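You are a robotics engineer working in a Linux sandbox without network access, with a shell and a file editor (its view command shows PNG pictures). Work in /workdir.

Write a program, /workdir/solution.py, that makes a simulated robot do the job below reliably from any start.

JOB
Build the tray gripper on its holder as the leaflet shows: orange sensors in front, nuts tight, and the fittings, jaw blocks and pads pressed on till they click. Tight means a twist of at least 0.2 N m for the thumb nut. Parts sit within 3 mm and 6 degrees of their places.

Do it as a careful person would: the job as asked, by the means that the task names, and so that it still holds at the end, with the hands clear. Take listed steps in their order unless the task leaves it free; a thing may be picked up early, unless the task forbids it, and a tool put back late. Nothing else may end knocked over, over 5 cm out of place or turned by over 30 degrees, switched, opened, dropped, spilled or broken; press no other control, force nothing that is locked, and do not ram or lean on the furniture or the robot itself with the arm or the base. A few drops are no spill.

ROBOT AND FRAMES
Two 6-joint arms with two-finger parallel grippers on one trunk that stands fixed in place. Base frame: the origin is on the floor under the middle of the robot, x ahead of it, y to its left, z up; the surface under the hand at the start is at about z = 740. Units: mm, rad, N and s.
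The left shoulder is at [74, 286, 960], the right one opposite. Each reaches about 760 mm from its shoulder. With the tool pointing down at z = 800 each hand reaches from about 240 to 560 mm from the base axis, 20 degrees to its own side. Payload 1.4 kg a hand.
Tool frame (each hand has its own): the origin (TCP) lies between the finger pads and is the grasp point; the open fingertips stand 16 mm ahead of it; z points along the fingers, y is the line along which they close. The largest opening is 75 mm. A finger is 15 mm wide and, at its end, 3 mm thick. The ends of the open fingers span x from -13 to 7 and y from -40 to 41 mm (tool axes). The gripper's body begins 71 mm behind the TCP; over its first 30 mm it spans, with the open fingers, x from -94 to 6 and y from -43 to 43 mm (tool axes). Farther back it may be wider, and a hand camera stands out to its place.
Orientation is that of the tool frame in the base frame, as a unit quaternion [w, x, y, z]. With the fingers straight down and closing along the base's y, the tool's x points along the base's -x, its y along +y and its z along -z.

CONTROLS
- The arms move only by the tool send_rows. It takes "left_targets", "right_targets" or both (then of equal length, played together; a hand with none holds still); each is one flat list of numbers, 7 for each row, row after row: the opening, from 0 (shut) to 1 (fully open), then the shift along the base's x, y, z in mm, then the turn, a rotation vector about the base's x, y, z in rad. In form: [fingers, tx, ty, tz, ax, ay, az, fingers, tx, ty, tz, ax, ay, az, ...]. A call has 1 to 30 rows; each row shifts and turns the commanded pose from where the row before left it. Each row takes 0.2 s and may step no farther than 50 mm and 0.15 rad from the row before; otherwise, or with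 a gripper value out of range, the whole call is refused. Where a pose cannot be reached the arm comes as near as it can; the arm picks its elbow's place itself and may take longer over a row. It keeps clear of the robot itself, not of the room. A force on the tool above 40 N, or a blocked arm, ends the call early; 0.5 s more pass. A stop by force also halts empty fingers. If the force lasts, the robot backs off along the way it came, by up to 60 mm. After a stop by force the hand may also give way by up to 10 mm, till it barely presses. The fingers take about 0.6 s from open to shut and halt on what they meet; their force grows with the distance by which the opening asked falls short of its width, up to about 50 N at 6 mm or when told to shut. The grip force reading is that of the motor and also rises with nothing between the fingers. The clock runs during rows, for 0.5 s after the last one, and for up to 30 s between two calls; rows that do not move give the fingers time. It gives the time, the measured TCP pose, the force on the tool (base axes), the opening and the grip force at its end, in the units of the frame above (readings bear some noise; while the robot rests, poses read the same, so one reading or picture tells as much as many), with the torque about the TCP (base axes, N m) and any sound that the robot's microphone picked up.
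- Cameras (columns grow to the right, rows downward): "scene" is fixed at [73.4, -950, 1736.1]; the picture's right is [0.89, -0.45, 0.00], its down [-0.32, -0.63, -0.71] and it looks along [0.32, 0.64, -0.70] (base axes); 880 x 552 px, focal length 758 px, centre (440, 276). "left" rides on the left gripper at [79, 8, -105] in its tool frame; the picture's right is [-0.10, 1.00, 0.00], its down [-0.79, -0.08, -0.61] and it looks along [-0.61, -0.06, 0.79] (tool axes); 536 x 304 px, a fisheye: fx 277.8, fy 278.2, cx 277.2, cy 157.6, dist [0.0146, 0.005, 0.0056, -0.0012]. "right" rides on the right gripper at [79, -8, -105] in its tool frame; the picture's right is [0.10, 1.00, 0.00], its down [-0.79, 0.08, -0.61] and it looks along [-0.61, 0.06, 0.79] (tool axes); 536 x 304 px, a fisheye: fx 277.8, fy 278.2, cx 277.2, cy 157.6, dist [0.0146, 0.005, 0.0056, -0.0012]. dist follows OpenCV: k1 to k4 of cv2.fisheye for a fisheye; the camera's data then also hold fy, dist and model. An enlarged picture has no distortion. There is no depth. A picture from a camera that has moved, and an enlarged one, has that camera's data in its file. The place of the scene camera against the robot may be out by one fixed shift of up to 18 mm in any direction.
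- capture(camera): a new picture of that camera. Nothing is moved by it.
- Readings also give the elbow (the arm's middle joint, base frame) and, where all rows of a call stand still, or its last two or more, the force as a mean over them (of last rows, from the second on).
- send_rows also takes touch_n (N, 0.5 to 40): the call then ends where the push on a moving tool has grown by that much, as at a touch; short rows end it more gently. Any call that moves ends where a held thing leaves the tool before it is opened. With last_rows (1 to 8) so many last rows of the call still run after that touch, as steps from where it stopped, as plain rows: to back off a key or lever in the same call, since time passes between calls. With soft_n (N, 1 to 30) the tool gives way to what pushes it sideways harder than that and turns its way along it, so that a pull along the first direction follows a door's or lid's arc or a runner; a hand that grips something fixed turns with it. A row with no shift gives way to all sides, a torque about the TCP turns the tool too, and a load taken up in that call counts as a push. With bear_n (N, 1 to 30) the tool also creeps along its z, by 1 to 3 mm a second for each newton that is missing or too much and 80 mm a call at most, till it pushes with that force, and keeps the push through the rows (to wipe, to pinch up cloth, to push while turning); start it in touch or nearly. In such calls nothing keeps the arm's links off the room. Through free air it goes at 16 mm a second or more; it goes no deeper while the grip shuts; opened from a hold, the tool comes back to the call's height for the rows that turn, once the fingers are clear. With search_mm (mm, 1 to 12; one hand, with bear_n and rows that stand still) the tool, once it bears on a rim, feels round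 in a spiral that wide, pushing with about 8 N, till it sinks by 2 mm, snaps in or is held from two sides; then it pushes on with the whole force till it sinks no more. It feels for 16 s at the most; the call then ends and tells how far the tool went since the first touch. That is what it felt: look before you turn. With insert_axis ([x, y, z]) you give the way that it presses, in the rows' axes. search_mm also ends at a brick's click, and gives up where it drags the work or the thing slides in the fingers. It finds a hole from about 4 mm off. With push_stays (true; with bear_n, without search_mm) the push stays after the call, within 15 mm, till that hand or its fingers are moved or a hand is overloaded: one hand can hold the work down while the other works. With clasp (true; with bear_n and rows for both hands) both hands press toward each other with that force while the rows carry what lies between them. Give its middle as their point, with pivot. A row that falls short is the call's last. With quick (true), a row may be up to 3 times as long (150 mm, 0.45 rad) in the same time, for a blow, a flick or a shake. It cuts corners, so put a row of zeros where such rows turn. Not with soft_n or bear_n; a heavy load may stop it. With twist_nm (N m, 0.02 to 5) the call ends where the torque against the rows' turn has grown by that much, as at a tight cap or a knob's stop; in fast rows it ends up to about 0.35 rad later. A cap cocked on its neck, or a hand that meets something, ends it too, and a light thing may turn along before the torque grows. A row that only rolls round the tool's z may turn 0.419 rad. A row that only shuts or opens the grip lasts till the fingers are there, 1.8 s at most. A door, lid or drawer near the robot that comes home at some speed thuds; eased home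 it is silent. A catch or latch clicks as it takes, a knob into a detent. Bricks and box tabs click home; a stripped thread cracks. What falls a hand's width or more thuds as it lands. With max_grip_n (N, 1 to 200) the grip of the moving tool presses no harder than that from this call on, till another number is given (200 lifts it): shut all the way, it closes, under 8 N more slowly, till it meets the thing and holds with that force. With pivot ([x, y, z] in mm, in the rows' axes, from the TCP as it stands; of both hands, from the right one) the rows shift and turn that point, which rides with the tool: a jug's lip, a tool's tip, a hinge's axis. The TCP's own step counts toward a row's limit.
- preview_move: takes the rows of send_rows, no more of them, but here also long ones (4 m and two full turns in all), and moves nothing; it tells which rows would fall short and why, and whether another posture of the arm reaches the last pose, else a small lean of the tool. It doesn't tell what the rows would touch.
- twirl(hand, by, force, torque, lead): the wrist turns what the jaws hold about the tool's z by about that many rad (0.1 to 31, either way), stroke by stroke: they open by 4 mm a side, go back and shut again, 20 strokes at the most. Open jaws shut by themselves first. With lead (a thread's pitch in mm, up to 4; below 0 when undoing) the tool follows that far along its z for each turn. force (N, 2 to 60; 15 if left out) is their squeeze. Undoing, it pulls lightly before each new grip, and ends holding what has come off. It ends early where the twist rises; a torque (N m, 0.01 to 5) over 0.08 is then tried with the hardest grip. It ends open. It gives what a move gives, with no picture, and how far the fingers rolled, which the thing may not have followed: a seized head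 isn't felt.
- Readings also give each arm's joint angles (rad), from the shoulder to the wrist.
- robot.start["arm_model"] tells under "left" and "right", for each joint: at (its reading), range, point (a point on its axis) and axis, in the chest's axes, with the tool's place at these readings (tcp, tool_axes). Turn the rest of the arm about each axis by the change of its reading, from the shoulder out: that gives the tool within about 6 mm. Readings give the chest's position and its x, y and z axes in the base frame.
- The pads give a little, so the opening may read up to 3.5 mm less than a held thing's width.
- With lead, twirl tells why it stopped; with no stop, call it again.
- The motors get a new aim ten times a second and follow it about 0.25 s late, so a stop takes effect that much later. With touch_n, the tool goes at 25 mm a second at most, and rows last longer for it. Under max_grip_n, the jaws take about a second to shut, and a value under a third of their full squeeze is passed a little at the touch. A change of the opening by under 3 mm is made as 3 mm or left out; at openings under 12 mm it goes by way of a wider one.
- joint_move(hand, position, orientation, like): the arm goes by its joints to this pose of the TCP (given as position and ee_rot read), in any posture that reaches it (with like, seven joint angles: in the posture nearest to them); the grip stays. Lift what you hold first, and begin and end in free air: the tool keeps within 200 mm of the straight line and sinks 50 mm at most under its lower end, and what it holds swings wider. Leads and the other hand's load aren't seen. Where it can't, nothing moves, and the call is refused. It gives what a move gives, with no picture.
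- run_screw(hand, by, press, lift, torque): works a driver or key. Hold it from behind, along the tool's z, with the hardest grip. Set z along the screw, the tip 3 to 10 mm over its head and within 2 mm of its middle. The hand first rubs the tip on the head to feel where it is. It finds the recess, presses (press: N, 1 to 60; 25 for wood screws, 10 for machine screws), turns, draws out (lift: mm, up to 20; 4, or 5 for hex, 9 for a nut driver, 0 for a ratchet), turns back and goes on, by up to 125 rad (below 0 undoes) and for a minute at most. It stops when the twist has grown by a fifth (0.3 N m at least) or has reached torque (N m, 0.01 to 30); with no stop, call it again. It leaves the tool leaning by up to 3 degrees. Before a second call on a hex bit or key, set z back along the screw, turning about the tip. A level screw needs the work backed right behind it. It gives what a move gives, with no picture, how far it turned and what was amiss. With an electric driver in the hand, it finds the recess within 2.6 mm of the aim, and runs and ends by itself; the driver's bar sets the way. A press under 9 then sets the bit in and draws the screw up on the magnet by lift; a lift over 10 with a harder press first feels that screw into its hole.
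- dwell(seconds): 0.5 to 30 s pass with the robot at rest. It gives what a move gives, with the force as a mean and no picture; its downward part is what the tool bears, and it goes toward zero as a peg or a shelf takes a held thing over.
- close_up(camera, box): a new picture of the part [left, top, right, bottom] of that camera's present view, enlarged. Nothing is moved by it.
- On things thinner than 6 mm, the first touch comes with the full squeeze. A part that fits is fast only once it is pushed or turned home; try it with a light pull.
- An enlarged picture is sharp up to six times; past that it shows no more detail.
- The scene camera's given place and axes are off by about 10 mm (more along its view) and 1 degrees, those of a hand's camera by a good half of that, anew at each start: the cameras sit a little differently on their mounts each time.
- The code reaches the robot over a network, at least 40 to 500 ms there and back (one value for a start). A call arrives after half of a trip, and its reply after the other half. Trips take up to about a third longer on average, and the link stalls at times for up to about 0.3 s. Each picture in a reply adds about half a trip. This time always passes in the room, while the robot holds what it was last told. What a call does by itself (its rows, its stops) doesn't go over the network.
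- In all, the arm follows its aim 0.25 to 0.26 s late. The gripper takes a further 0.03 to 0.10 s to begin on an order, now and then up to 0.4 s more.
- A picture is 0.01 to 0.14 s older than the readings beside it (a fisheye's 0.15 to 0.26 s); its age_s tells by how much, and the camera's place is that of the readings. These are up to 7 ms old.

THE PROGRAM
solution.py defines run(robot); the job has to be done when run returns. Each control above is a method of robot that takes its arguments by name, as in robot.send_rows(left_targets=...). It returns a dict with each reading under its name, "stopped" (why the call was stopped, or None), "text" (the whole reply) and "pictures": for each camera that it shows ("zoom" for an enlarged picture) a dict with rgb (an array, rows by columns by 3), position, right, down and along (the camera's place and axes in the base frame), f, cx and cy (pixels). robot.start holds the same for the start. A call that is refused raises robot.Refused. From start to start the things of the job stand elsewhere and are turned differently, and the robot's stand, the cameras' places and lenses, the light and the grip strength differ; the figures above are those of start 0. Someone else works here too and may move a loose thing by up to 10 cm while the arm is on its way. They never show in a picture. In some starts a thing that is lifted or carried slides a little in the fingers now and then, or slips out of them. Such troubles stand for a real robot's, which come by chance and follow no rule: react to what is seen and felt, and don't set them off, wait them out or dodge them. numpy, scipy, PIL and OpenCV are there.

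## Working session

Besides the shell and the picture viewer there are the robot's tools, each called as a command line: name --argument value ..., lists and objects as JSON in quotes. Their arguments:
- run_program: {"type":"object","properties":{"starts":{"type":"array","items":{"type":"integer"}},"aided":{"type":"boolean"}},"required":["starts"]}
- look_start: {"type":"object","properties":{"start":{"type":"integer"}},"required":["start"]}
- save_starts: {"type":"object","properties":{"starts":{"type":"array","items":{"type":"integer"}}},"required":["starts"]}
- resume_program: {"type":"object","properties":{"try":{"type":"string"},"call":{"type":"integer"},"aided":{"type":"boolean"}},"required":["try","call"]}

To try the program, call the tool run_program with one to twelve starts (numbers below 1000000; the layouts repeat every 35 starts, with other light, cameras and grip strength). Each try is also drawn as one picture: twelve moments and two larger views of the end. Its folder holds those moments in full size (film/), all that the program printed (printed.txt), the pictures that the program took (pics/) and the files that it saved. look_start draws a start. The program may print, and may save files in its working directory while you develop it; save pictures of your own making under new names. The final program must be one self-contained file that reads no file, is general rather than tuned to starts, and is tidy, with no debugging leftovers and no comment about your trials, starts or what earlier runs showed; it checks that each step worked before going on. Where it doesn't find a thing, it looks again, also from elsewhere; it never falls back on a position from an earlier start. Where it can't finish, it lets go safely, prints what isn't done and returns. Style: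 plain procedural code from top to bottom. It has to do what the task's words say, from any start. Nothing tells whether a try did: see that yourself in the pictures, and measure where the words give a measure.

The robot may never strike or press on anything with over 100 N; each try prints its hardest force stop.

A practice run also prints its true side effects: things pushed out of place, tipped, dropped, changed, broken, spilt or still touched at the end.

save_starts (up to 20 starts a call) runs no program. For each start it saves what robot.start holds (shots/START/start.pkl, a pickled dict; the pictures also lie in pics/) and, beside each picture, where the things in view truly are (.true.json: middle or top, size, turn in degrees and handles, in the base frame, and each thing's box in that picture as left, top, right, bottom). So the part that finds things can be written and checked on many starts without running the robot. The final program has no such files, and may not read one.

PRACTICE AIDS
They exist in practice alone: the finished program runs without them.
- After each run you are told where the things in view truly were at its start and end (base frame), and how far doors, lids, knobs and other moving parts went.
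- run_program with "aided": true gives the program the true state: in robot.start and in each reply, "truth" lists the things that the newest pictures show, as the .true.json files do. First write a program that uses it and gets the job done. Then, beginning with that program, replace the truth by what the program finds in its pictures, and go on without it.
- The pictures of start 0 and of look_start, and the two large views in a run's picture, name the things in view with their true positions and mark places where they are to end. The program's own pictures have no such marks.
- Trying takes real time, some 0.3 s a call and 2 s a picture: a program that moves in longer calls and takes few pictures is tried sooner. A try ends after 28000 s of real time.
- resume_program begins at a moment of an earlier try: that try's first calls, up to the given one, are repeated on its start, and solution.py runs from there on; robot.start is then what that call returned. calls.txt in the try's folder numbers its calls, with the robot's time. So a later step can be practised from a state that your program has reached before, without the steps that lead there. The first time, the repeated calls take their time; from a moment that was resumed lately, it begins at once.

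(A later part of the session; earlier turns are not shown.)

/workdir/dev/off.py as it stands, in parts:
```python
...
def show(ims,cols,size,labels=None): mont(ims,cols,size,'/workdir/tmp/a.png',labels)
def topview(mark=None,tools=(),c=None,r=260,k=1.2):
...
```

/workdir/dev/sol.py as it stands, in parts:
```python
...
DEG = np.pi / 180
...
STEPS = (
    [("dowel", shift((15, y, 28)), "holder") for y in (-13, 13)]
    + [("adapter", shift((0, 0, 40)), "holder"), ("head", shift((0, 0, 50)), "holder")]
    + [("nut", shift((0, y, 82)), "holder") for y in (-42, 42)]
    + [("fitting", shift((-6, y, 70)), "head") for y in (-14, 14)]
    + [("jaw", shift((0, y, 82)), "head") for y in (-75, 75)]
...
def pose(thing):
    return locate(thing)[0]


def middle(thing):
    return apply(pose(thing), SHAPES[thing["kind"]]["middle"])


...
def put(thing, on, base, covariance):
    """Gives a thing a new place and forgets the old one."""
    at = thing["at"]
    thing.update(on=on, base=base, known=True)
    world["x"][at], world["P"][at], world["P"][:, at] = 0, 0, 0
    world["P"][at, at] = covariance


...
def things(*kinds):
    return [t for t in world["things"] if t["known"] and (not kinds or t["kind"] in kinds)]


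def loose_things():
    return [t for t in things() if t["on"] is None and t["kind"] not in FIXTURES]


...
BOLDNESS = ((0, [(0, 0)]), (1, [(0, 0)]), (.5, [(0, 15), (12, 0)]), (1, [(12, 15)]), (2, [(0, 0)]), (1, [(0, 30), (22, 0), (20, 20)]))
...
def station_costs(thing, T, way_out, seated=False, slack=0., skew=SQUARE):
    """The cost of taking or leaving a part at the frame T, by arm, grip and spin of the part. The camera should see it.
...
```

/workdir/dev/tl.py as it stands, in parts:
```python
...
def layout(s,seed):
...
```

```bash
cd /workdir/dev; python3 sm.py 023_start1/ 019_start2 | sed 's/ sk0,0//g' | grep buffer | cut -c1-200; cat tq.py | head -40; cat > t9.py <<'E'
import sys;sys.argv=['x']
from tl import *
import sol
ims=[]
for s in (1,2):
    layout(s,0);H=things('holder')[0]
    for kind,seat,_ in STEPS[:10]:
        t=[t for t in things(kind) if not t['done']][0];put(t,H,seat,np.eye(6)*1e-6);t['done']=True
    t=max(things('buffer'),key=lambda t:middle(t)[0]);print(middle(t))
    for sl in (0,1,2):
        c=station_costs(t,pose(t),30*Z,False,sl);print(sl,np.isfinite(c).sum((1,2)),c.min())
    ims.append(topview(t))
show(ims,2,620)
E
python3 t9.py
```

```text
buffer c436 p131: [r t27s0>t27s0] L12.3 L12.8 L12.4 L10.3 L8.64 p0.64 @[0. -0. 0.1] y0.0 t0.2  147s
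buffer c484 p142: [r t23s12>t18s0 sl1 sk-12,15 LAY] [l t18s0>t18s0] L5.7 p0.51 @[-0. 0. -0.1] y0.0 t0.3  116s
buffer c422 p104: [r t27s0>t27s0] L7.07 p-0.2 @[-0. -0.1 -0.1] y-0.0 t0.5  59s
buffer c446 p111: [r t45s0>t45s0] L6.42 p0.82 @[-0. 0. 0.1] y-0.0 t0.3  58s
# plans for the dropped states: python3 tq.py "glob" [part of] ; writes /tmp/tq_*.txt
import sys
from drop import *
def get(f):
    w,step,t,T=pickle.load(open(f,'rb'));g=world.get('grips',{});world.clear();world.update(w,grips=g);fixup()
    for o in things(t['kind']): o['done']=o is not t
    return step,t,T
def tilt(T): return np.degrees(np.arccos(np.clip(T[2,2],-1,1)))
def nudge_test(t):
    t0=time.time();r=plan_nudge(t,1) or plan_nudge(t,2)
    if not r: return
    arm,tool,way,place=r;y0=desc(pose(t));path=find_path(arm,tool@shift(-BACK_OFF*Z),0.);m0=middle(t);m,d=model(t,shift(.2*Z)@pose(t),hand_shape(0.1));x,y,z,w=Rotation.from_matrix(tool[:3,:3]).as_quat();d.mocap_quat[0]=w,x,y,z;n=int(length(way)/25*1000)
    for i in range(n): d.mocap_pos[0]=(tool[:3,3]+way*i/n)/1e3;mujoco.mj_step(m,d)
    d.mocap_pos[0,2]+=.5;put(t,None,rest(m,d),np.eye(6)*1e-6)
    return f" NUDGE({arm['name'][0]} {tdesc(tool)} {way[:2].round()}->{(middle(t)-m0).round()} pred{(place-m0).round()} {y0.split('yaw')[1]}>{desc(pose(t)).split('yaw')[1]} {time.time()-t0:.0f}s{' NOPATH' if path is None else ''})"
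def one(f):
    step,t,T=get(f);kind=t['kind'];H=pose(things('holder')[0]);m=middle(t)
    txt=f"{os.path.basename(f)[:-4]} @{(m-H[:3,3]).round().astype(int)} tilt{tilt(pose(t)):.0f} rolled{length((m-apply(T,SHAPES[kind]['middle']))[:2]):.0f}"
    if m[2]<TABLE: return txt+' FLOOR'
    t0=time.time()
    for n in range(6):
        c=next_leg(step,0)
        if c is None:
            if 'nudge_test' in globals() and (r:=nudge_test(t)): txt+=r;continue
            return txt+' NONE'
        t,p=c;arm=p['arm'];A=pose(t)@p['spin']@p['grip'];B=p['target']@p['grip']
        txt+=f" {arm['name'][0]}[{p['cost']:.0f} w{p['width']:.0f} {tdesc(A)}>{tdesc(B)}"+(f" sl{p['slack']} sk{p['skew'][0]/DEG:.0f},{p['skew'][1]/DEG:.0f}" if p['slack'] else '')+']'
        if find_path(arm,A@shift(-BACK_OFF*Z),opening_for(p['width'],p['skew'])) is None: txt+=' NOPATH'
        if p['final']: return txt+f' {time.time()-t0:.0f}s'
        put(t,None,settle_at(t,p['target']),np.eye(6)*1e-6)
    return txt+' LONG'
if __name__=='__main__':
    import multiprocessing as mp,collections
    fs=sorted(glob.glob('/workdir/falls/'+sys.argv[1]+'.pkl'))
    if sys.argv[1]=='hard': fs=['/workdir/falls/'+n+'.pkl' for n in open('/tmp/hard.txt').read().split()]
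    with mp.Pool(2) as p: out=p.map(one,fs,2)
    open('/tmp/tq.txt','w').write('\n'.join(out)+'\n')
    for k in KINDS:
        o=[l for l in out if l.startswith(k)]
        if o: print(k,len(o),{w:sum(w in l for l in o) for w in('FLOOR','NONE','LONG','NOPATH','sl2','sk-','sk1','sk3','sk4','NUDGE') if any(w in l for l in o)},'rolled',np.percentile([int(l.split('rolled')[1].split()[0]) for l in o],[50,90]))
[564.  -17.  756.5]
0 [0 0] inf
1 [0 0] inf
2 [0 0] inf
[ 546.  -128.   756.5]
0 [0 0] inf
1 [0 0] inf
2 [0 1] 1.773927900507062
```

View /workdir/tmp/a.png

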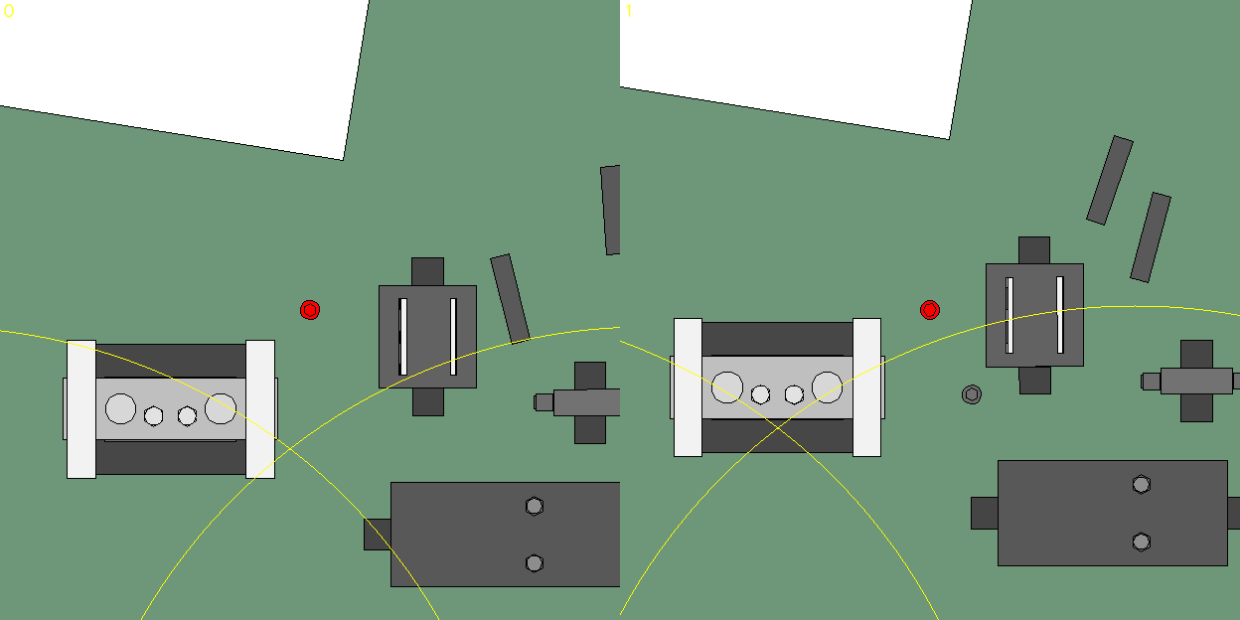

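```bash
cd /workdir/dev; cat > t9.py <<'E'
import sys;a=sys.argv[1];sys.argv=['x']
from tl import *
import sol
def level(t):
    for i,(slack,sizes) in enumerate(BOLDNESS):
        skews = np.unique([(a * lean, b * yaw) for lean, yaw in sizes for a in (-1, 1) for b in (-1, 1)], axis=0) * DEG
        c=[np.isfinite(station_costs(t,pose(t),30*Z,False,slack,s)).sum() for s in skews]
        if sum(c): return i,int(sum(c))
    return 9,0
for s in eval(a):
  for seed in (0,1):
    layout(s,seed);H=things('holder')[0];now={};out=[]
    for n,(kind,seat,_) in enumerate(STEPS):
        if n==3: now={id(t):level(t) for t in loose_things() if t['kind']!='head'}
        P=[t for t in things(kind) if not t['done']];lv=[level(t) if id(t) in now else (0,0) for t in P];i=int(np.argmin([l[0] for l in lv]));t=P[i]
        if lv[i][0]>0: out.append(f"{kind}{(middle(t)-pose(H)[:3,3])[:2].round().astype(int)} {now[id(t)]}>{lv[i]}")
        put(t,H,seat,np.eye(6)*1e-6);t['done']=True
    print(s,seed,pose(H)[:2,3].round(),' | '.join(out),flush=True)
E
OMP_NUM_THREADS=1 python3 t9.py "range(10)" > /tmp/a.txt & OMP_NUM_THREADS=1 python3 t9.py "range(10,20)" > /tmp/b.txt; wait; cat /tmp/a.txt /tmp/b.txt
```

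```text
0 0 [431. -50.] pad[ 198 -210] (2, 162)>(2, 158)
0 1 [431. -50.] pad[ 265 -385] (3, 4)>(3, 6)
1 0 [481. 100.] jaw[146 103] (2, 168)>(2, 168) | buffer[  83 -117] (0, 104)>(9, 0)
1 1 [481. 100.] jaw[171 205] (2, 76)>(2, 88)
2 0 [481.   0.] buffer[  65 -128] (0, 148)>(9, 0)
2 1 [481.   0.] buffer[  68 -130] (0, 139)>(4, 5) | pad[ 134 -298] (2, 58)>(2, 166)
3 0 [431.  50.] jaw[162 156] (2, 258)>(2, 296)
3 1 [431.  50.] jaw[163 157] (2, 274)>(2, 302)
4 0 [431. -50.] pad[  46 -272] (5, 6)>(4, 6)
4 1 [431. -50.] pad[ 172 -328] (2, 274)>(2, 274)
5 0 [531. 100.] pad[ 126 -434] (3, 60)>(3, 60)
5 1 [531. 100.] jaw[188 280] (3, 14)>(1, 2) | pad[ 170 -384] (5, 2)>(3, 2)
6 0 [481. 100.] 
6 1 [481. 100.] jaw[163  42] (2, 62)>(2, 80)
7 0 [431.   0.] 
7 1 [431.   0.] 
8 0 [431. -50.] pad[ 157 -350] (1, 6)>(1, 6)
8 1 [431. -50.] 
9 0 [431.   0.] pad[ 182 -213] (2, 228)>(2, 250)
9 1 [431.   0.] pad[ 216 -328] (2, 110)>(2, 124)
10 0 [431.   0.] 
10 1 [431.   0.] 
11 0 [481.  50.] jaw[189 293] (3, 58)>(3, 88) | pad[ 195 -396] (3, 40)>(3, 40)
11 1 [481.  50.] jaw[192 164] (2, 50)>(2, 60) | pad[ 186 -338] (2, 10)>(2, 14)
12 0 [431.   0.] pad[ 171 -340] (2, 288)>(2, 320)
12 1 [431.   0.] 
13 0 [431.   0.] 
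13 1 [431.   0.] 
14 0 [531. -50.] jaw[ 94 149] (2, 2)>(3, 44) | buffer[  -7 -111] (0, 230)>(1, 1)
14 1 [531. -50.] jaw[122 158] (3, 8)>(5, 8) | buffer[   2 -114] (0, 207)>(1, 1)
15 0 [431.   0.] 
15 1 [431.   0.] pad[ 268 -315] (2, 2)>(2, 2)
16 0 [481.  50.] jaw[108 -16] (1, 12)>(1, 12) | pad[ 198 -278] (3, 4)>(3, 4)
16 1 [481.  50.] jaw[168  31] (3, 12)>(3, 18)
17 0 [481.  50.] pad[ 176 -357] (2, 116)>(2, 116)
17 1 [481.  50.] jaw[205 264] (3, 66)>(3, 68) | pad[ 189 -425] (2, 60)>(2, 60)
18 0 [431. 150.] jaw[181 145] (2, 204)>(2, 204)
18 1 [431. 150.] 
19 0 [531. 150.] jaw[152 126] (0, 56)>(2, 68) | pad[ 147 -346] (5, 18)>(3, 20)
19 1 [531. 150.] 
```

```bash
cd /workdir; wc -l src/*.py; ls runs | tail -5
```

```text
   105 src/10_frames.py
   211 src/20_shapes.py
   112 src/25_parts.py
    65 src/30_arm.py
   183 src/40_filter.py
   514 src/50_vision.py
   136 src/55_fallen.py
   418 src/60_plan.py
   285 src/70_motion.py
   469 src/80_work.py
   120 src/90_run.py
  2618 total
024_start14
024_start16
024_start19
024_start4
024_start5
```

```bash
cd /workdir; cat src/60_plan.py
```

```text
# ---------------------------------------------------------------------------------- keeping clear

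def finger_at(z, column):
    return np.interp(z, FINGER[::-1, 0], FINGER[::-1, column])


def hand_balls(hand):
    """Balls that fill a gripper: x, y, z, radius, and the side to which they move as it opens."""
    balls = [(x, y, -76, 15, 0) for x in (-85, -59, -32, -6) for y in (-33, -11, 11, 33)]
    balls += [(-44, 0, -110, 33, 0), (-44, 0, -140, 33, 0), (89, 8 if hand == "left" else -8, -119, 16, 0)]
    balls += [(x, 0, -119, 10, 0) for x in (0, 22, 44, 66)] + [(-80, 0, -106, 19, 0)]
    for z in (14.8, 11.5, 7.5, 2.5, -3, -10, -18, -27, -37, -50):
        r, back = finger_at(z, 2) / 2, finger_at(z, 1)
        for x in np.linspace(back + r, 6 - r, int((6 - back - 2 * r) / (2.5 + 1.5 * r)) + 2):
            balls += [(x, side * r, z, r, side) for side in (-1, 1)]
    return np.array(balls, float)


BALLS = {hand: hand_balls(hand) for hand in HANDS}


def balls_at(hand, T, gap):
    """The centres and radii of a gripper's balls; the farther from the tips, the more room they are given."""
    balls = BALLS[hand]
    centres = balls[:, :3] + np.multiply.outer(np.multiply.outer(gap, balls[:, 4] / 2), Y)
    return apply(T, centres), balls[:, 3] + .03 * length(balls[:, :3] - 16 * Z).clip(10, 120) - .3


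def arm_balls(hand, q):
    """The centres and radii of balls that fill the forearm, the wrist and the motor that stands out from it."""
    _, joints, axes = skeleton(hand, q)
    elbow, cuff, wrist = (joints[..., i, None, :] for i in (2, 3, 4))
    centres = [elbow + (cuff - elbow) * np.linspace(0, 1, 6)[:, None], wrist, wrist + 62 * axes[..., 4, None, :]]
    return np.concatenate(centres, axis=-2), np.r_[np.full(6, 50.), 46., 44.]


def distance_to(body, points):
    """A lower bound for how far points, in a shape's frame, are from it."""
    best = np.inf
    for planes, (low, high) in zip(body["planes"], body["boxes"]):
        boxed = length(np.maximum(0, np.maximum(low - points, points - high)))
        depth = depth_outside(planes, points)
        best = np.minimum(best, np.where(boxed > 0, np.maximum(depth, boxed), depth))
    return best


def clearance(centres, radii, obstacles, enough):
    """For each set of balls, how far it keeps from the table and the obstacles, up to enough."""
    points, radii = centres.reshape(-1, 3), np.broadcast_to(radii, centres.shape[:-1]).ravel()
    room = np.minimum(points[:, 2] - radii - TABLE, enough)
    x, y, floor, reach = points[:, 0].copy(), points[:, 1].copy(), points[:, 2] - radii - enough, radii + enough
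    for body, T in obstacles:
        corners = apply(T, body["corners"])
        low, high = corners.min(0), corners.max(0)
        near = np.flatnonzero((floor < high[2]) & (np.abs(y - (low[1] + high[1]) / 2) < reach + (high[1] - low[1]) / 2))
        near = near[np.abs(x[near] - (low[0] + high[0]) / 2) < reach[near] + (high[0] - low[0]) / 2]
        if len(near):
            room[near] = np.minimum(room[near], distance_to(body, apply(inverse(T), points[near])) - radii[near])
    return room.reshape(centres.shape[:-1]).min(-1)


def robot_clearance(hand, T, gap, obstacles, enough, load=None):
    """How far an arm with its tool at the frames T keeps from the obstacles; load: points that ride on the tool."""
    sets = [balls_at(hand, T, gap), arm_balls(hand, joints_for(hand, T)[0])]
    sets += [] if load is None else [(apply(T, load), np.zeros(len(load)))]
    return clearance(np.concatenate([s[0] for s in sets], axis=-2), np.concatenate([s[1] for s in sets]), obstacles, enough)


def bias_of(arm, read=None):
    """By how much an arm's joints truly stand off their readings."""
    read = arm["read"] if read is None else read
    return joints_for(arm["name"], locate_hand(arm, read)[0])[0] - joints_for(arm["name"], read, as_read=True)[0]


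def load_points(arm):
    if arm["holds"] is None:
        return None
    body = SHAPES[arm["holds"]["kind"]]
    return apply(relation(arm["holds"], arm)[0], np.vstack([body["corners"][::3], body["edges"][::4, :3]]))


def hazards():
    """Shapes and frames for the columns in which missing parts most likely are."""
    return [(shape(box((-r - 25, -r - 25, -300), (r + 25, r + 25, .3 * r), edges=False)), shift(t["last"]))
            for t in world["things"] if not t["known"] and t["last"] is not None for r in [SHAPES[t["kind"]]["radius"]]]


def shortest_route(costs):
    """The cheapest chain of stops from stop 0 to stop 1, or None."""
    best, before = costs[0].copy(), np.zeros(len(costs), int)
    for _ in range(4):
        through = best[:, None] + costs
        before = np.where(through.min(0) < best - 1e-9, through.argmin(0), before)
        best = np.minimum(best, through.min(0))
    route = [1]
    while route[0]:
        route.insert(0, before[route[0]])
    return route if np.isfinite(best[1]) else None


def stops_near(arm, T):
    """Joint values through which a tool may leave the frame T, or come to it."""
    inward, end = unit((BASE[arm["name"]] - T[:3, 3]) * [1, 1, 0]), joints_for(arm["name"], T)[0]
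    stops = [shift(up * Z + back * inward) @ T for up in (0, 40, 90, 160) for back in (0, 70, 150) if up or back]
    stops += [shift(up * Z) @ T @ shift(-45 * Z) for up in (0, 50)]
    q, margin = joints_for(arm["name"], np.array(stops), bias_of(arm))
    return [*q[margin > 0], *(np.r_[end[0], upper, 1.4, wrist, end[4] / 2, end[5]] for upper, wrist in ((0, 1.1), (.25, .5)))]


def odd_stops(arm, T, is_clear):
    """Stops in any direction that a hemmed-in tool can reach from the frame T, the highest first."""
    end = joints_for(arm["name"], T)[0]
    q = end + world["random"].normal(size=(150, 6)) * [.2, .2, .25, .3, .3, .3]
    q = np.clip(q, LOWEST + bias_of(arm), HIGHEST + bias_of(arm))
    heights = balls_at(arm["name"], skeleton(arm["name"], q)[0], 0.)[0][..., 2].min(1)
    return [stop for stop in q[np.argsort(-heights)[:90]] if is_clear(end, stop, 3)][:8]


def find_path(arm, goal, gap):
    """Joint values that lead an arm's tool to the frame goal and keep clear, or None."""
    hand, load, other = arm["name"], load_points(arm), other_arm(arm)
    obstacles, ends = bodies(but=[arm["holds"]]) + [(hand_shape(other["gap"]), pose(other))], np.array([pose(arm), goal])
    obstacles += [hazard for hazard in hazards() if robot_clearance(hand, ends, gap, [hazard], 14).min() > 2]
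    tight, low = (robot_clearance(hand, ends, gap, *args, load) - 1 for args in ((obstacles, 14), ([], 60)))

    def effort(a, b):
        tips = skeleton(hand, a)[0][..., :3, 3] - skeleton(hand, b)[0][..., :3, 3]
        return np.maximum(length(tips) / 300, np.abs(a - b).max(-1) * .9) + .15

    def is_clear(a, b, ample):
        """The room that is asked for grows from what there is at the ends; with ample room, so does the height,
        and a load stays over the table."""
        T = skeleton(hand, np.linspace(a, b, int(effort(a, b) * 30) + 2))[0]
        away = length(T[:, None, :3, 3] - ends[:, :3, 3])
        if ample > 10 and (robot_clearance(hand, T, gap, [], 60, load) < np.minimum(55, (low + .3 * away).min(1))).any():
            return False
        if ample > 3 and load is not None and within_table(T[:, :3, 3]).min() < min(50, within_table(ends[:, :3, 3]).min() - 5):
            return False
        needed = np.minimum(ample, (tight + .002 * (ample - 3) ** 2 * away).min(1))
        return (robot_clearance(hand, T, gap, obstacles, 14, load) >= needed).all()

    q = np.array([*joints_for(hand, ends)[0], *stops_near(arm, ends[0]), *stops_near(arm, ends[1])])
    for i, ample in enumerate((13, 8, 8, 3)):
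        if i == 2:
            q = np.array([*q, *odd_stops(arm, ends[0], is_clear), *odd_stops(arm, ends[1], is_clear)])
        costs, checked = effort(q[:, None], q), set()
        while route := shortest_route(costs):
            legs = [leg for leg in zip(route, route[1:]) if leg not in checked]
            if not legs:
                return q[route]
            for a, b in legs:
                checked |= {(a, b), (b, a)}
                if not is_clear(q[a], q[b], ample):
                    costs[a, b] = costs[b, a] = np.inf
                    break
    return None


# ---------------------------------------------------------------------------------- choosing grips

BACK_OFF = 42.  # how far the open hand backs off a part along the fingers
EYE = np.array([79., 0., -105.])  # about where a camera is in the tool frame
SQUARE = np.zeros(2)  # the skew of fingers that come square to a part's faces

# Ever bolder ways to grip: how much of the safety margins is given up, and the skews in degrees.
BOLDNESS = ((0, [(0, 0)]), (1, [(0, 0)]), (.5, [(0, 15), (12, 0)]), (1, [(12, 15)]), (2, [(0, 0)]), (1, [(0, 30), (22, 0), (20, 20)]))


def grips_of(kind):
    """The ways to hold a part: tool frames and pinched spots in the part's frame, the widths and the costs."""
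    if kind in world["grips"]:
        return world["grips"][kind]
    body, facts, found = SHAPES[kind], KINDS[kind], []
    for point, axis, width, halves, cost in facts["pinches"]:
        grid = np.meshgrid(*(np.linspace(-h, h, int(2 * h) + 1) for h in halves))
        pinched = np.stack(grid, axis=-1).reshape(-1, 3) + point
        anchors = [depth * Z for depth in (2, 8, 12.5, 16.5)] + [(x, 0, 15.3 - 1 * (width <= 8)) for x in (-5, 5) if 2 in halves or width <= 8]
        for y in (axis,) if facts["sides"] > 2 else (axis, -axis):
            z = X if axis[2] else -Z
            for R in turn(np.outer(np.arange(1 if axis[2] and facts["sides"] > 2 else 40) * 9 * DEG, y)) @ np.c_[np.cross(y, z), y, z]:
                for anchor in anchors:
                    T = frame(R, point - R @ anchor)
                    u, _, w = apply(inverse(T), pinched).T
                    touching = pinched[(u < 5.6) & (u > finger_at(w, 1) + .4) & (w < 15.6) & (w > -16)]
                    hold = np.sqrt(12 * touching.var(0).sum()) if len(touching) > 2 else 0
                    if hold > 3:
                        lever = length((touching.mean(0) - body["middle"]) * (1 - np.abs(axis)))
                        found.append((T, width, cost + (14 + 4 * facts["mass"] * lever) / hold, touching.mean(0)))
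    frames, widths, costs, spots = (np.array(column) for column in zip(*found))
    centres, _ = balls_at("left", frames, widths + 1.5)
    radii = BALLS["left"][:, 3] + 5 * (BALLS["left"][:, 4] == 0)
    fine = (distance_to(body, centres) - radii).min(1) > 0
    world["grips"][kind] = {"frames": frames[fine], "widths": widths[fine], "costs": costs[fine], "spots": spots[fine]}
    return world["grips"][kind]


def opening_for(width, skew=SQUARE):
    return np.minimum(width + 10. + 70 * length(skew), 75.)


def pinch_frames(kind, T, seated=False, skew=SQUARE):
    """The tool's frames for a part at the frame T, by grip and spin.
    A skew leans the fingers sideways and turns them about the vertical, both about the pinched spot."""
    grips, spun = grips_of(kind), T @ spins_of(kind, seated)
    spots, tools = np.swapaxes(apply(spun, grips["spots"]), 0, 1), spun @ grips["frames"][:, None]
    turns = turn((skew[0] * np.cross(Z, tools[..., :3, 1]) + skew[1] * Z).reshape(-1, 3))
    return shift(spots) @ frame(turns).reshape(tools.shape) @ shift(-spots) @ tools


def spins_of(kind, seated=False):
    """The turns that leave a part the same. A loose dowel is also the same end for end."""
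    sides = ROUND if seated and kind == "nut" else KINDS[kind]["sides"]
    spins = about(Z, np.arange(sides) * 2 * np.pi / sides)
    return np.concatenate([spins, half_turn(kind, X) @ spins]) if kind == "dowel" and not seated else spins


def posture_costs(hand, tools, way_out, bias, slack=0.):
    """What it costs to work with the tool at these frames, apart from obstacles; infinite out of reach."""
    q, margin = joints_for(hand, tools, bias)
    margin, bend = margin + .04 * slack, q[..., 2]
    near = margin > 0
    for T in (tools[near] @ shift(-BACK_OFF * Z), shift(way_out) @ tools[near]):
        q, left = joints_for(hand, T, bias)
        margin[near], bend[near] = np.minimum(margin[near], left + .02 + .04 * slack), np.minimum(bend[near], q[..., 2] + .08)
    view, stretch = np.arcsin(tools[..., 2, :3] @ unit(EYE)), np.maximum(.75 - bend, 0) / .22
    costs = ((view - 46 * DEG) / (30 * DEG)) ** 2 + 2 * tools[..., 2, 1] ** 2 + stretch ** 2 + .1 / (np.maximum(margin, 0) + .03)
    return np.where(margin > .025, costs, np.inf)


def tool_costs(hand, tools, gaps, way_out, obstacles, slack=0.):
    """What it costs to take or leave a part with the tool at these frames; infinite where the arm cannot.
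    A slack of 1 gives up the safety margins."""
    cost = posture_costs(hand, tools, way_out, bias_of(world[hand]), slack)
    gaps = np.broadcast_to(gaps, cost.shape)
    for before, after, needed in ((0 * Z, 0 * Z, 1.), (0 * Z, -BACK_OFF * Z, 4.), (way_out, 0 * Z, 2.), (0 * Z, -.4 * BACK_OFF * Z, 1.5)):
        near = np.isfinite(cost)
        if near.any():
            room = robot_clearance(hand, shift(before) @ tools[near] @ shift(after), gaps[near], obstacles, 8) - needed + 1.3 * slack
            cost[near] += np.where(room > 0, .5 / (np.abs(room) + .3), np.inf)
    return cost


def station_costs(thing, T, way_out, seated=False, slack=0., skew=SQUARE):
    """The cost of taking or leaving a part at the frame T, by arm, grip and spin of the part. The camera should see it.
    Skewed fingers both have to meet the part, which they turn as they shut."""
    tools, obstacles = pinch_frames(thing["kind"], T, seated, skew), bodies(but=[] if skew.any() else [thing])
    widths = np.broadcast_to(grips_of(thing["kind"])["widths"][:, None], tools.shape[:2])
    costs = np.array([tool_costs(hand, tools, opening_for(widths, skew), way_out, obstacles, slack) for hand in HANDS])
    near = np.isfinite(costs).any(0)
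    if near.any():
        top = apply(T, SHAPES[thing["kind"]]["middle"] * [1, 1, 1.5])
        costs[:, near] += 5 * hidden(top + seated * way_out, apply(tools[near], EYE) + seated * way_out, bodies(but=[thing]))
    if skew.any() and near.any():
        centres, radii = balls_at("left", inverse(T) @ tools[near] @ shift(-2 * Z), widths[near] - 1)
        met = distance_to(SHAPES[thing["kind"]], centres) < radii
        costs[:, near] += np.where(np.all([met[:, BALLS["left"][:, 4] == side].any(1) for side in (-1, 1)], axis=0), 0, np.inf)
    return costs


def way_out_of(thing):
    """The shift that frees a part from where it is."""
    if thing["on"] is None:
        return 30 * Z
    return pose(thing)[:3, 2] * (KINDS[thing["kind"]]["travel"] + 12)


def seat_of(step):
    return pose(step["on"]) @ step["seat"]


def way_to(step, beyond=12.):
    """The shift from a seat to where a part is clear of it by that much."""
    return seat_of(step)[:3, 2] * (KINDS[step["kind"]]["travel"] + beyond)


def free_spots(thing):
    """Open places on the table, spread over its near part."""
    grid = np.stack(np.meshgrid(np.arange(290, 561, 18.), np.arange(-468, 469, 18.), [TABLE + 5]), axis=-1).reshape(-1, 3)
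    room = np.min([distance_to(body, apply(inverse(T), grid)) for body, T in bodies(but=[thing])], axis=0)
    room = np.minimum(np.minimum(room, within_table(grid) - 25) - SHAPES[thing["kind"]]["radius"], 70)
    cells = (grid[:, 0] > 420) * 100 + np.round(grid[:, 1] / 150)
    best = [np.flatnonzero(cells == c)[room[cells == c].argmax()] for c in np.unique(cells)]
    return [grid[i, :2] for i in best if room[i] > 14]


def layovers(thing):
    """Frames in which a part may be set down on its way, with rough costs by arm and grip."""
    kind, grips, spots = thing["kind"], grips_of(thing["kind"]), free_spots(thing)
    frames, costs = [], []
    for rest, price in LAYOVERS[kind]:
        upright_round = KINDS[kind]["sides"] > 2 and abs(rest[2, 2]) > .9
        places = np.array([resting(kind, about(Z, yaw * DEG) @ rest, *spot) for spot in spots
                           for yaw in range(0, 1 if upright_round else 360, 20)])
        tools = spins_of(kind)[:None if KINDS[kind]["sides"] > 2 else 1] @ grips["frames"][:, None]
        gaps = np.broadcast_to(opening_for(grips["widths"])[:, None], tools.shape[:2])
        room = clearance(*balls_at("left", places[0] @ tools, gaps), [], 8) - 1
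        cost = np.full((len(places), 2) + room.shape, np.inf, np.float32)
        for i, hand in enumerate(HANDS):
            postures = posture_costs(hand, places[:, None] @ tools[room > 0], 30 * Z, bias_of(world[hand]))
            cost[:, i][:, room > 0] = postures + .5 / (room[room > 0] + .3) + price / 2
        frames.append(places)
        costs.append(cost.min(-1))
    return np.concatenate(frames), np.concatenate(costs), np.repeat([p for _, p in LAYOVERS[kind]], [len(f) for f in frames])


def plan(thing, seat, at_seat, shunned, slack, skew):
    """The next leg of a part's way to its seat: cost, arm, grip, where it goes and whether that is the seat."""
    kind, grips, leg = thing["kind"], grips_of(thing["kind"]), 5.
    start = station_costs(thing, pose(thing), way_out_of(thing), False, slack, skew)
    taking = start.min(-1) + grips["costs"] + shunned
    if not np.isfinite(taking.min() + at_seat.min()):
        return None
    onward, stop = at_seat.min(-1), np.full(taking.shape, -1)
    exact = {}
    if (taking + onward).min() > taking.min() + onward.min() + leg + 2:
        frames, rough, prices = layovers(thing)
        middles = apply(frames, SHAPES[kind]["middle"])
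        for tries in range(31):
            rough[~np.isin(np.arange(len(frames)), list(exact))] += np.inf if tries == 30 else 0
            onward, stop, routes = at_seat.min(-1), np.full(taking.shape, -1), []
            for _ in range(3):
                leaving = (rough + (onward + grips["costs"])).reshape(len(frames), -1)
                routes.append((stop, leaving.argmin(1)))
                through = rough + (leaving.min(1) + leg)[:, None, None]
                stop = np.where(through.min(0) < onward, through.argmin(0), stop)
                onward = np.minimum(onward, through.min(0))
            unsure, i = [], stop.flat[(taking + onward).argmin()]
            for earlier, choices in routes[::-1]:
                if i >= 0:
                    unsure += [i] * (i not in exact)
                    i = earlier.flat[choices[i]]
            for i in unsure:
                rough[(length(middles - middles[i]) < 40) & ~np.isin(np.arange(len(frames)), list(exact))] += .15
                exact[i] = station_costs(thing, frames[i], 30 * Z)
                rough[i] = exact[i].min(-1) + prices[i] / 2
            if not unsure:
                break
    h, g = np.unravel_index((taking + onward).argmin(), taking.shape)
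    if not np.isfinite(taking[h, g] + onward[h, g]):
        return None
    i, tool = stop[h, g], pinch_frames(kind, pose(thing), False, skew)[g, start[h, g].argmin()]
    spin = inverse(pose(thing)) @ tool @ inverse(grips["frames"][g])
    target = seat @ spins_of(kind, True)[at_seat[h, g].argmin()] if i < 0 else frames[i] @ spins_of(kind)[exact[i][h, g].argmin()]
    return {"cost": taking[h, g] + onward[h, g], "arm": world[HANDS[h]], "spin": spin, "grip": grips["frames"][g],
            "width": grips["widths"][g], "slack": slack, "skew": skew, "target": target, "final": i < 0}


def candidates(kind):
    """The parts that may be taken for a step; one that has strayed comes first."""
    parts = [t for t in things(kind) if not t["done"]]
    return [t for t in parts if t["last"] is not None][:1] or parts


def next_leg(step, shunned):
    """The part that is best taken for a step and its next leg, by bolder grips where there is no safe one. None if there is none."""
    parts = candidates(step["kind"])
    for slack, sizes in BOLDNESS if parts else ():
        at_seat = station_costs(parts[0], seat_of(step), way_to(step), True, min(slack, 1))
        skews = np.unique([(a * lean, b * yaw) for lean, yaw in sizes for a in (-1, 1) for b in (-1, 1)], axis=0) * DEG
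        legs = [(t, leg) for t in parts for skew in skews if t["on"] is None or not skew.any()
                if (leg := plan(t, seat_of(step), at_seat, shunned, slack, skew))]
        if legs:
            return min(legs, key=lambda pair: pair[1]["cost"])
    return None


def fingertip_frames(point):
    """Tool frames, in many attitudes, whose lowest fingertip corner is at a point."""
    R = np.array([about(Z, yaw * DEG) @ about(Y, (180 - tilt) * DEG) @ about(X, side * DEG)
                  for yaw in range(0, 360, 15) for tilt in range(-54, 73, 9) for side in (-25, 0, 25)])
    return shift(point) @ R @ shift(-16 * Z + np.outer(5 * np.sign(R[:, 2, 0].round(3)), X))


def pushes(thing):
    """Ways to push a part across the table without sliding along it: the point on its outline,
    the direction, and the part's frames after each 5 mm."""
    body, corners = SHAPES[thing["kind"]], corners_of(thing)
    outline = np.insert(ConvexHull(corners[:, :2]).equations, 2, 0, axis=1)
    for way in about(Z, np.arange(16) * np.pi / 8)[:, :3, 0]:
        across = (corners - middle(thing)) @ np.cross(Z, way)
        for aside in (0, .75 * across.min(), .75 * across.max())[:1 + 2 * (body["radius"] > 30)]:
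            origin, facing = middle(thing) + aside * np.cross(Z, way), outline[outline[:, :3] @ way < -1e-3]
            entries = -(facing[:, :3] @ origin + facing[:, 3]) / (facing[:, :3] @ way)
            point, inward, frames = origin + entries.max() * way, -facing[entries.argmax(), :3], [pose(thing)]
            for far in range(0, 90, 5):
                lever = (point + far * way - apply(frames[-1], body["middle"])) * [1, 1, 0]
                rate = np.cross(lever, way)[2] / (.3 * body["radius"] ** 2 + lever @ lever)
                if unit(way - rate * np.cross(Z, lever)) @ inward < .8 and (aside or body["radius"] > 30):
                    break
                frames.append(shift(point + (far + 5) * way) @ about(Z, 5 * rate) @ shift(-point - far * way) @ frames[-1])
                inward = turn(5 * rate * Z) @ inward
            yield point, way, frames


def plan_nudge(thing, slack):
    """How the shut fingertips best push a part to where it is easier to grip:
    arm, tool frame, shift, and where the part's middle will be. None if they cannot."""
    kind, heights, options = thing["kind"], corners_of(thing)[:, 2], []
    obstacles, firm, body = bodies(but=[thing]), bodies(but=loose_things()), SHAPES[thing["kind"]]
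    for point, way, frames in pushes(thing):
        tools = fingertip_frames(np.r_[point[:2] - 9 * way[:2], heights.min() + max(2, .3 * np.ptp(heights))])
        costs = np.array([tool_costs(hand, tools, 0., 15 * Z, bodies(), slack) for hand in HANDS])
        for far in (far for far in (15, 30, 45, 65, 90) if far < 5 * len(frames)):
            there, ends = frames[far // 5], shift((far + 7) * way) @ tools
            ahead = obstacles + [(body, shift(7 * way) @ there)]
            costs = np.maximum(costs, [tool_costs(hand, ends, 0., 15 * Z, ahead, slack) for hand in HANDS])
            if not np.isfinite(costs.min()) or room_for(kind, there, firm) < min(room_for(kind, frames[0], firm), 0) - 2:
                break
            place = apply(there, body["middle"])
            grip = (station_costs(thing, there, 30 * Z, slack=1).min(-1) + grips_of(kind)["costs"]).min()
            reach = min(length((place - BASE[hand])[:2]) for hand in HANDS)
            hand, i = np.unravel_index(costs.argmin(), costs.shape)
            if within_table(place) > 60:
                options.append((min(grip, 30) + reach / 30 + costs.min() / 3 + 3 * world["random"].random(),
                                world[HANDS[hand]], tools[i], (far + 7) * way, place))
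    return min(options, key=lambda option: option[0])[1:] if options else None
```

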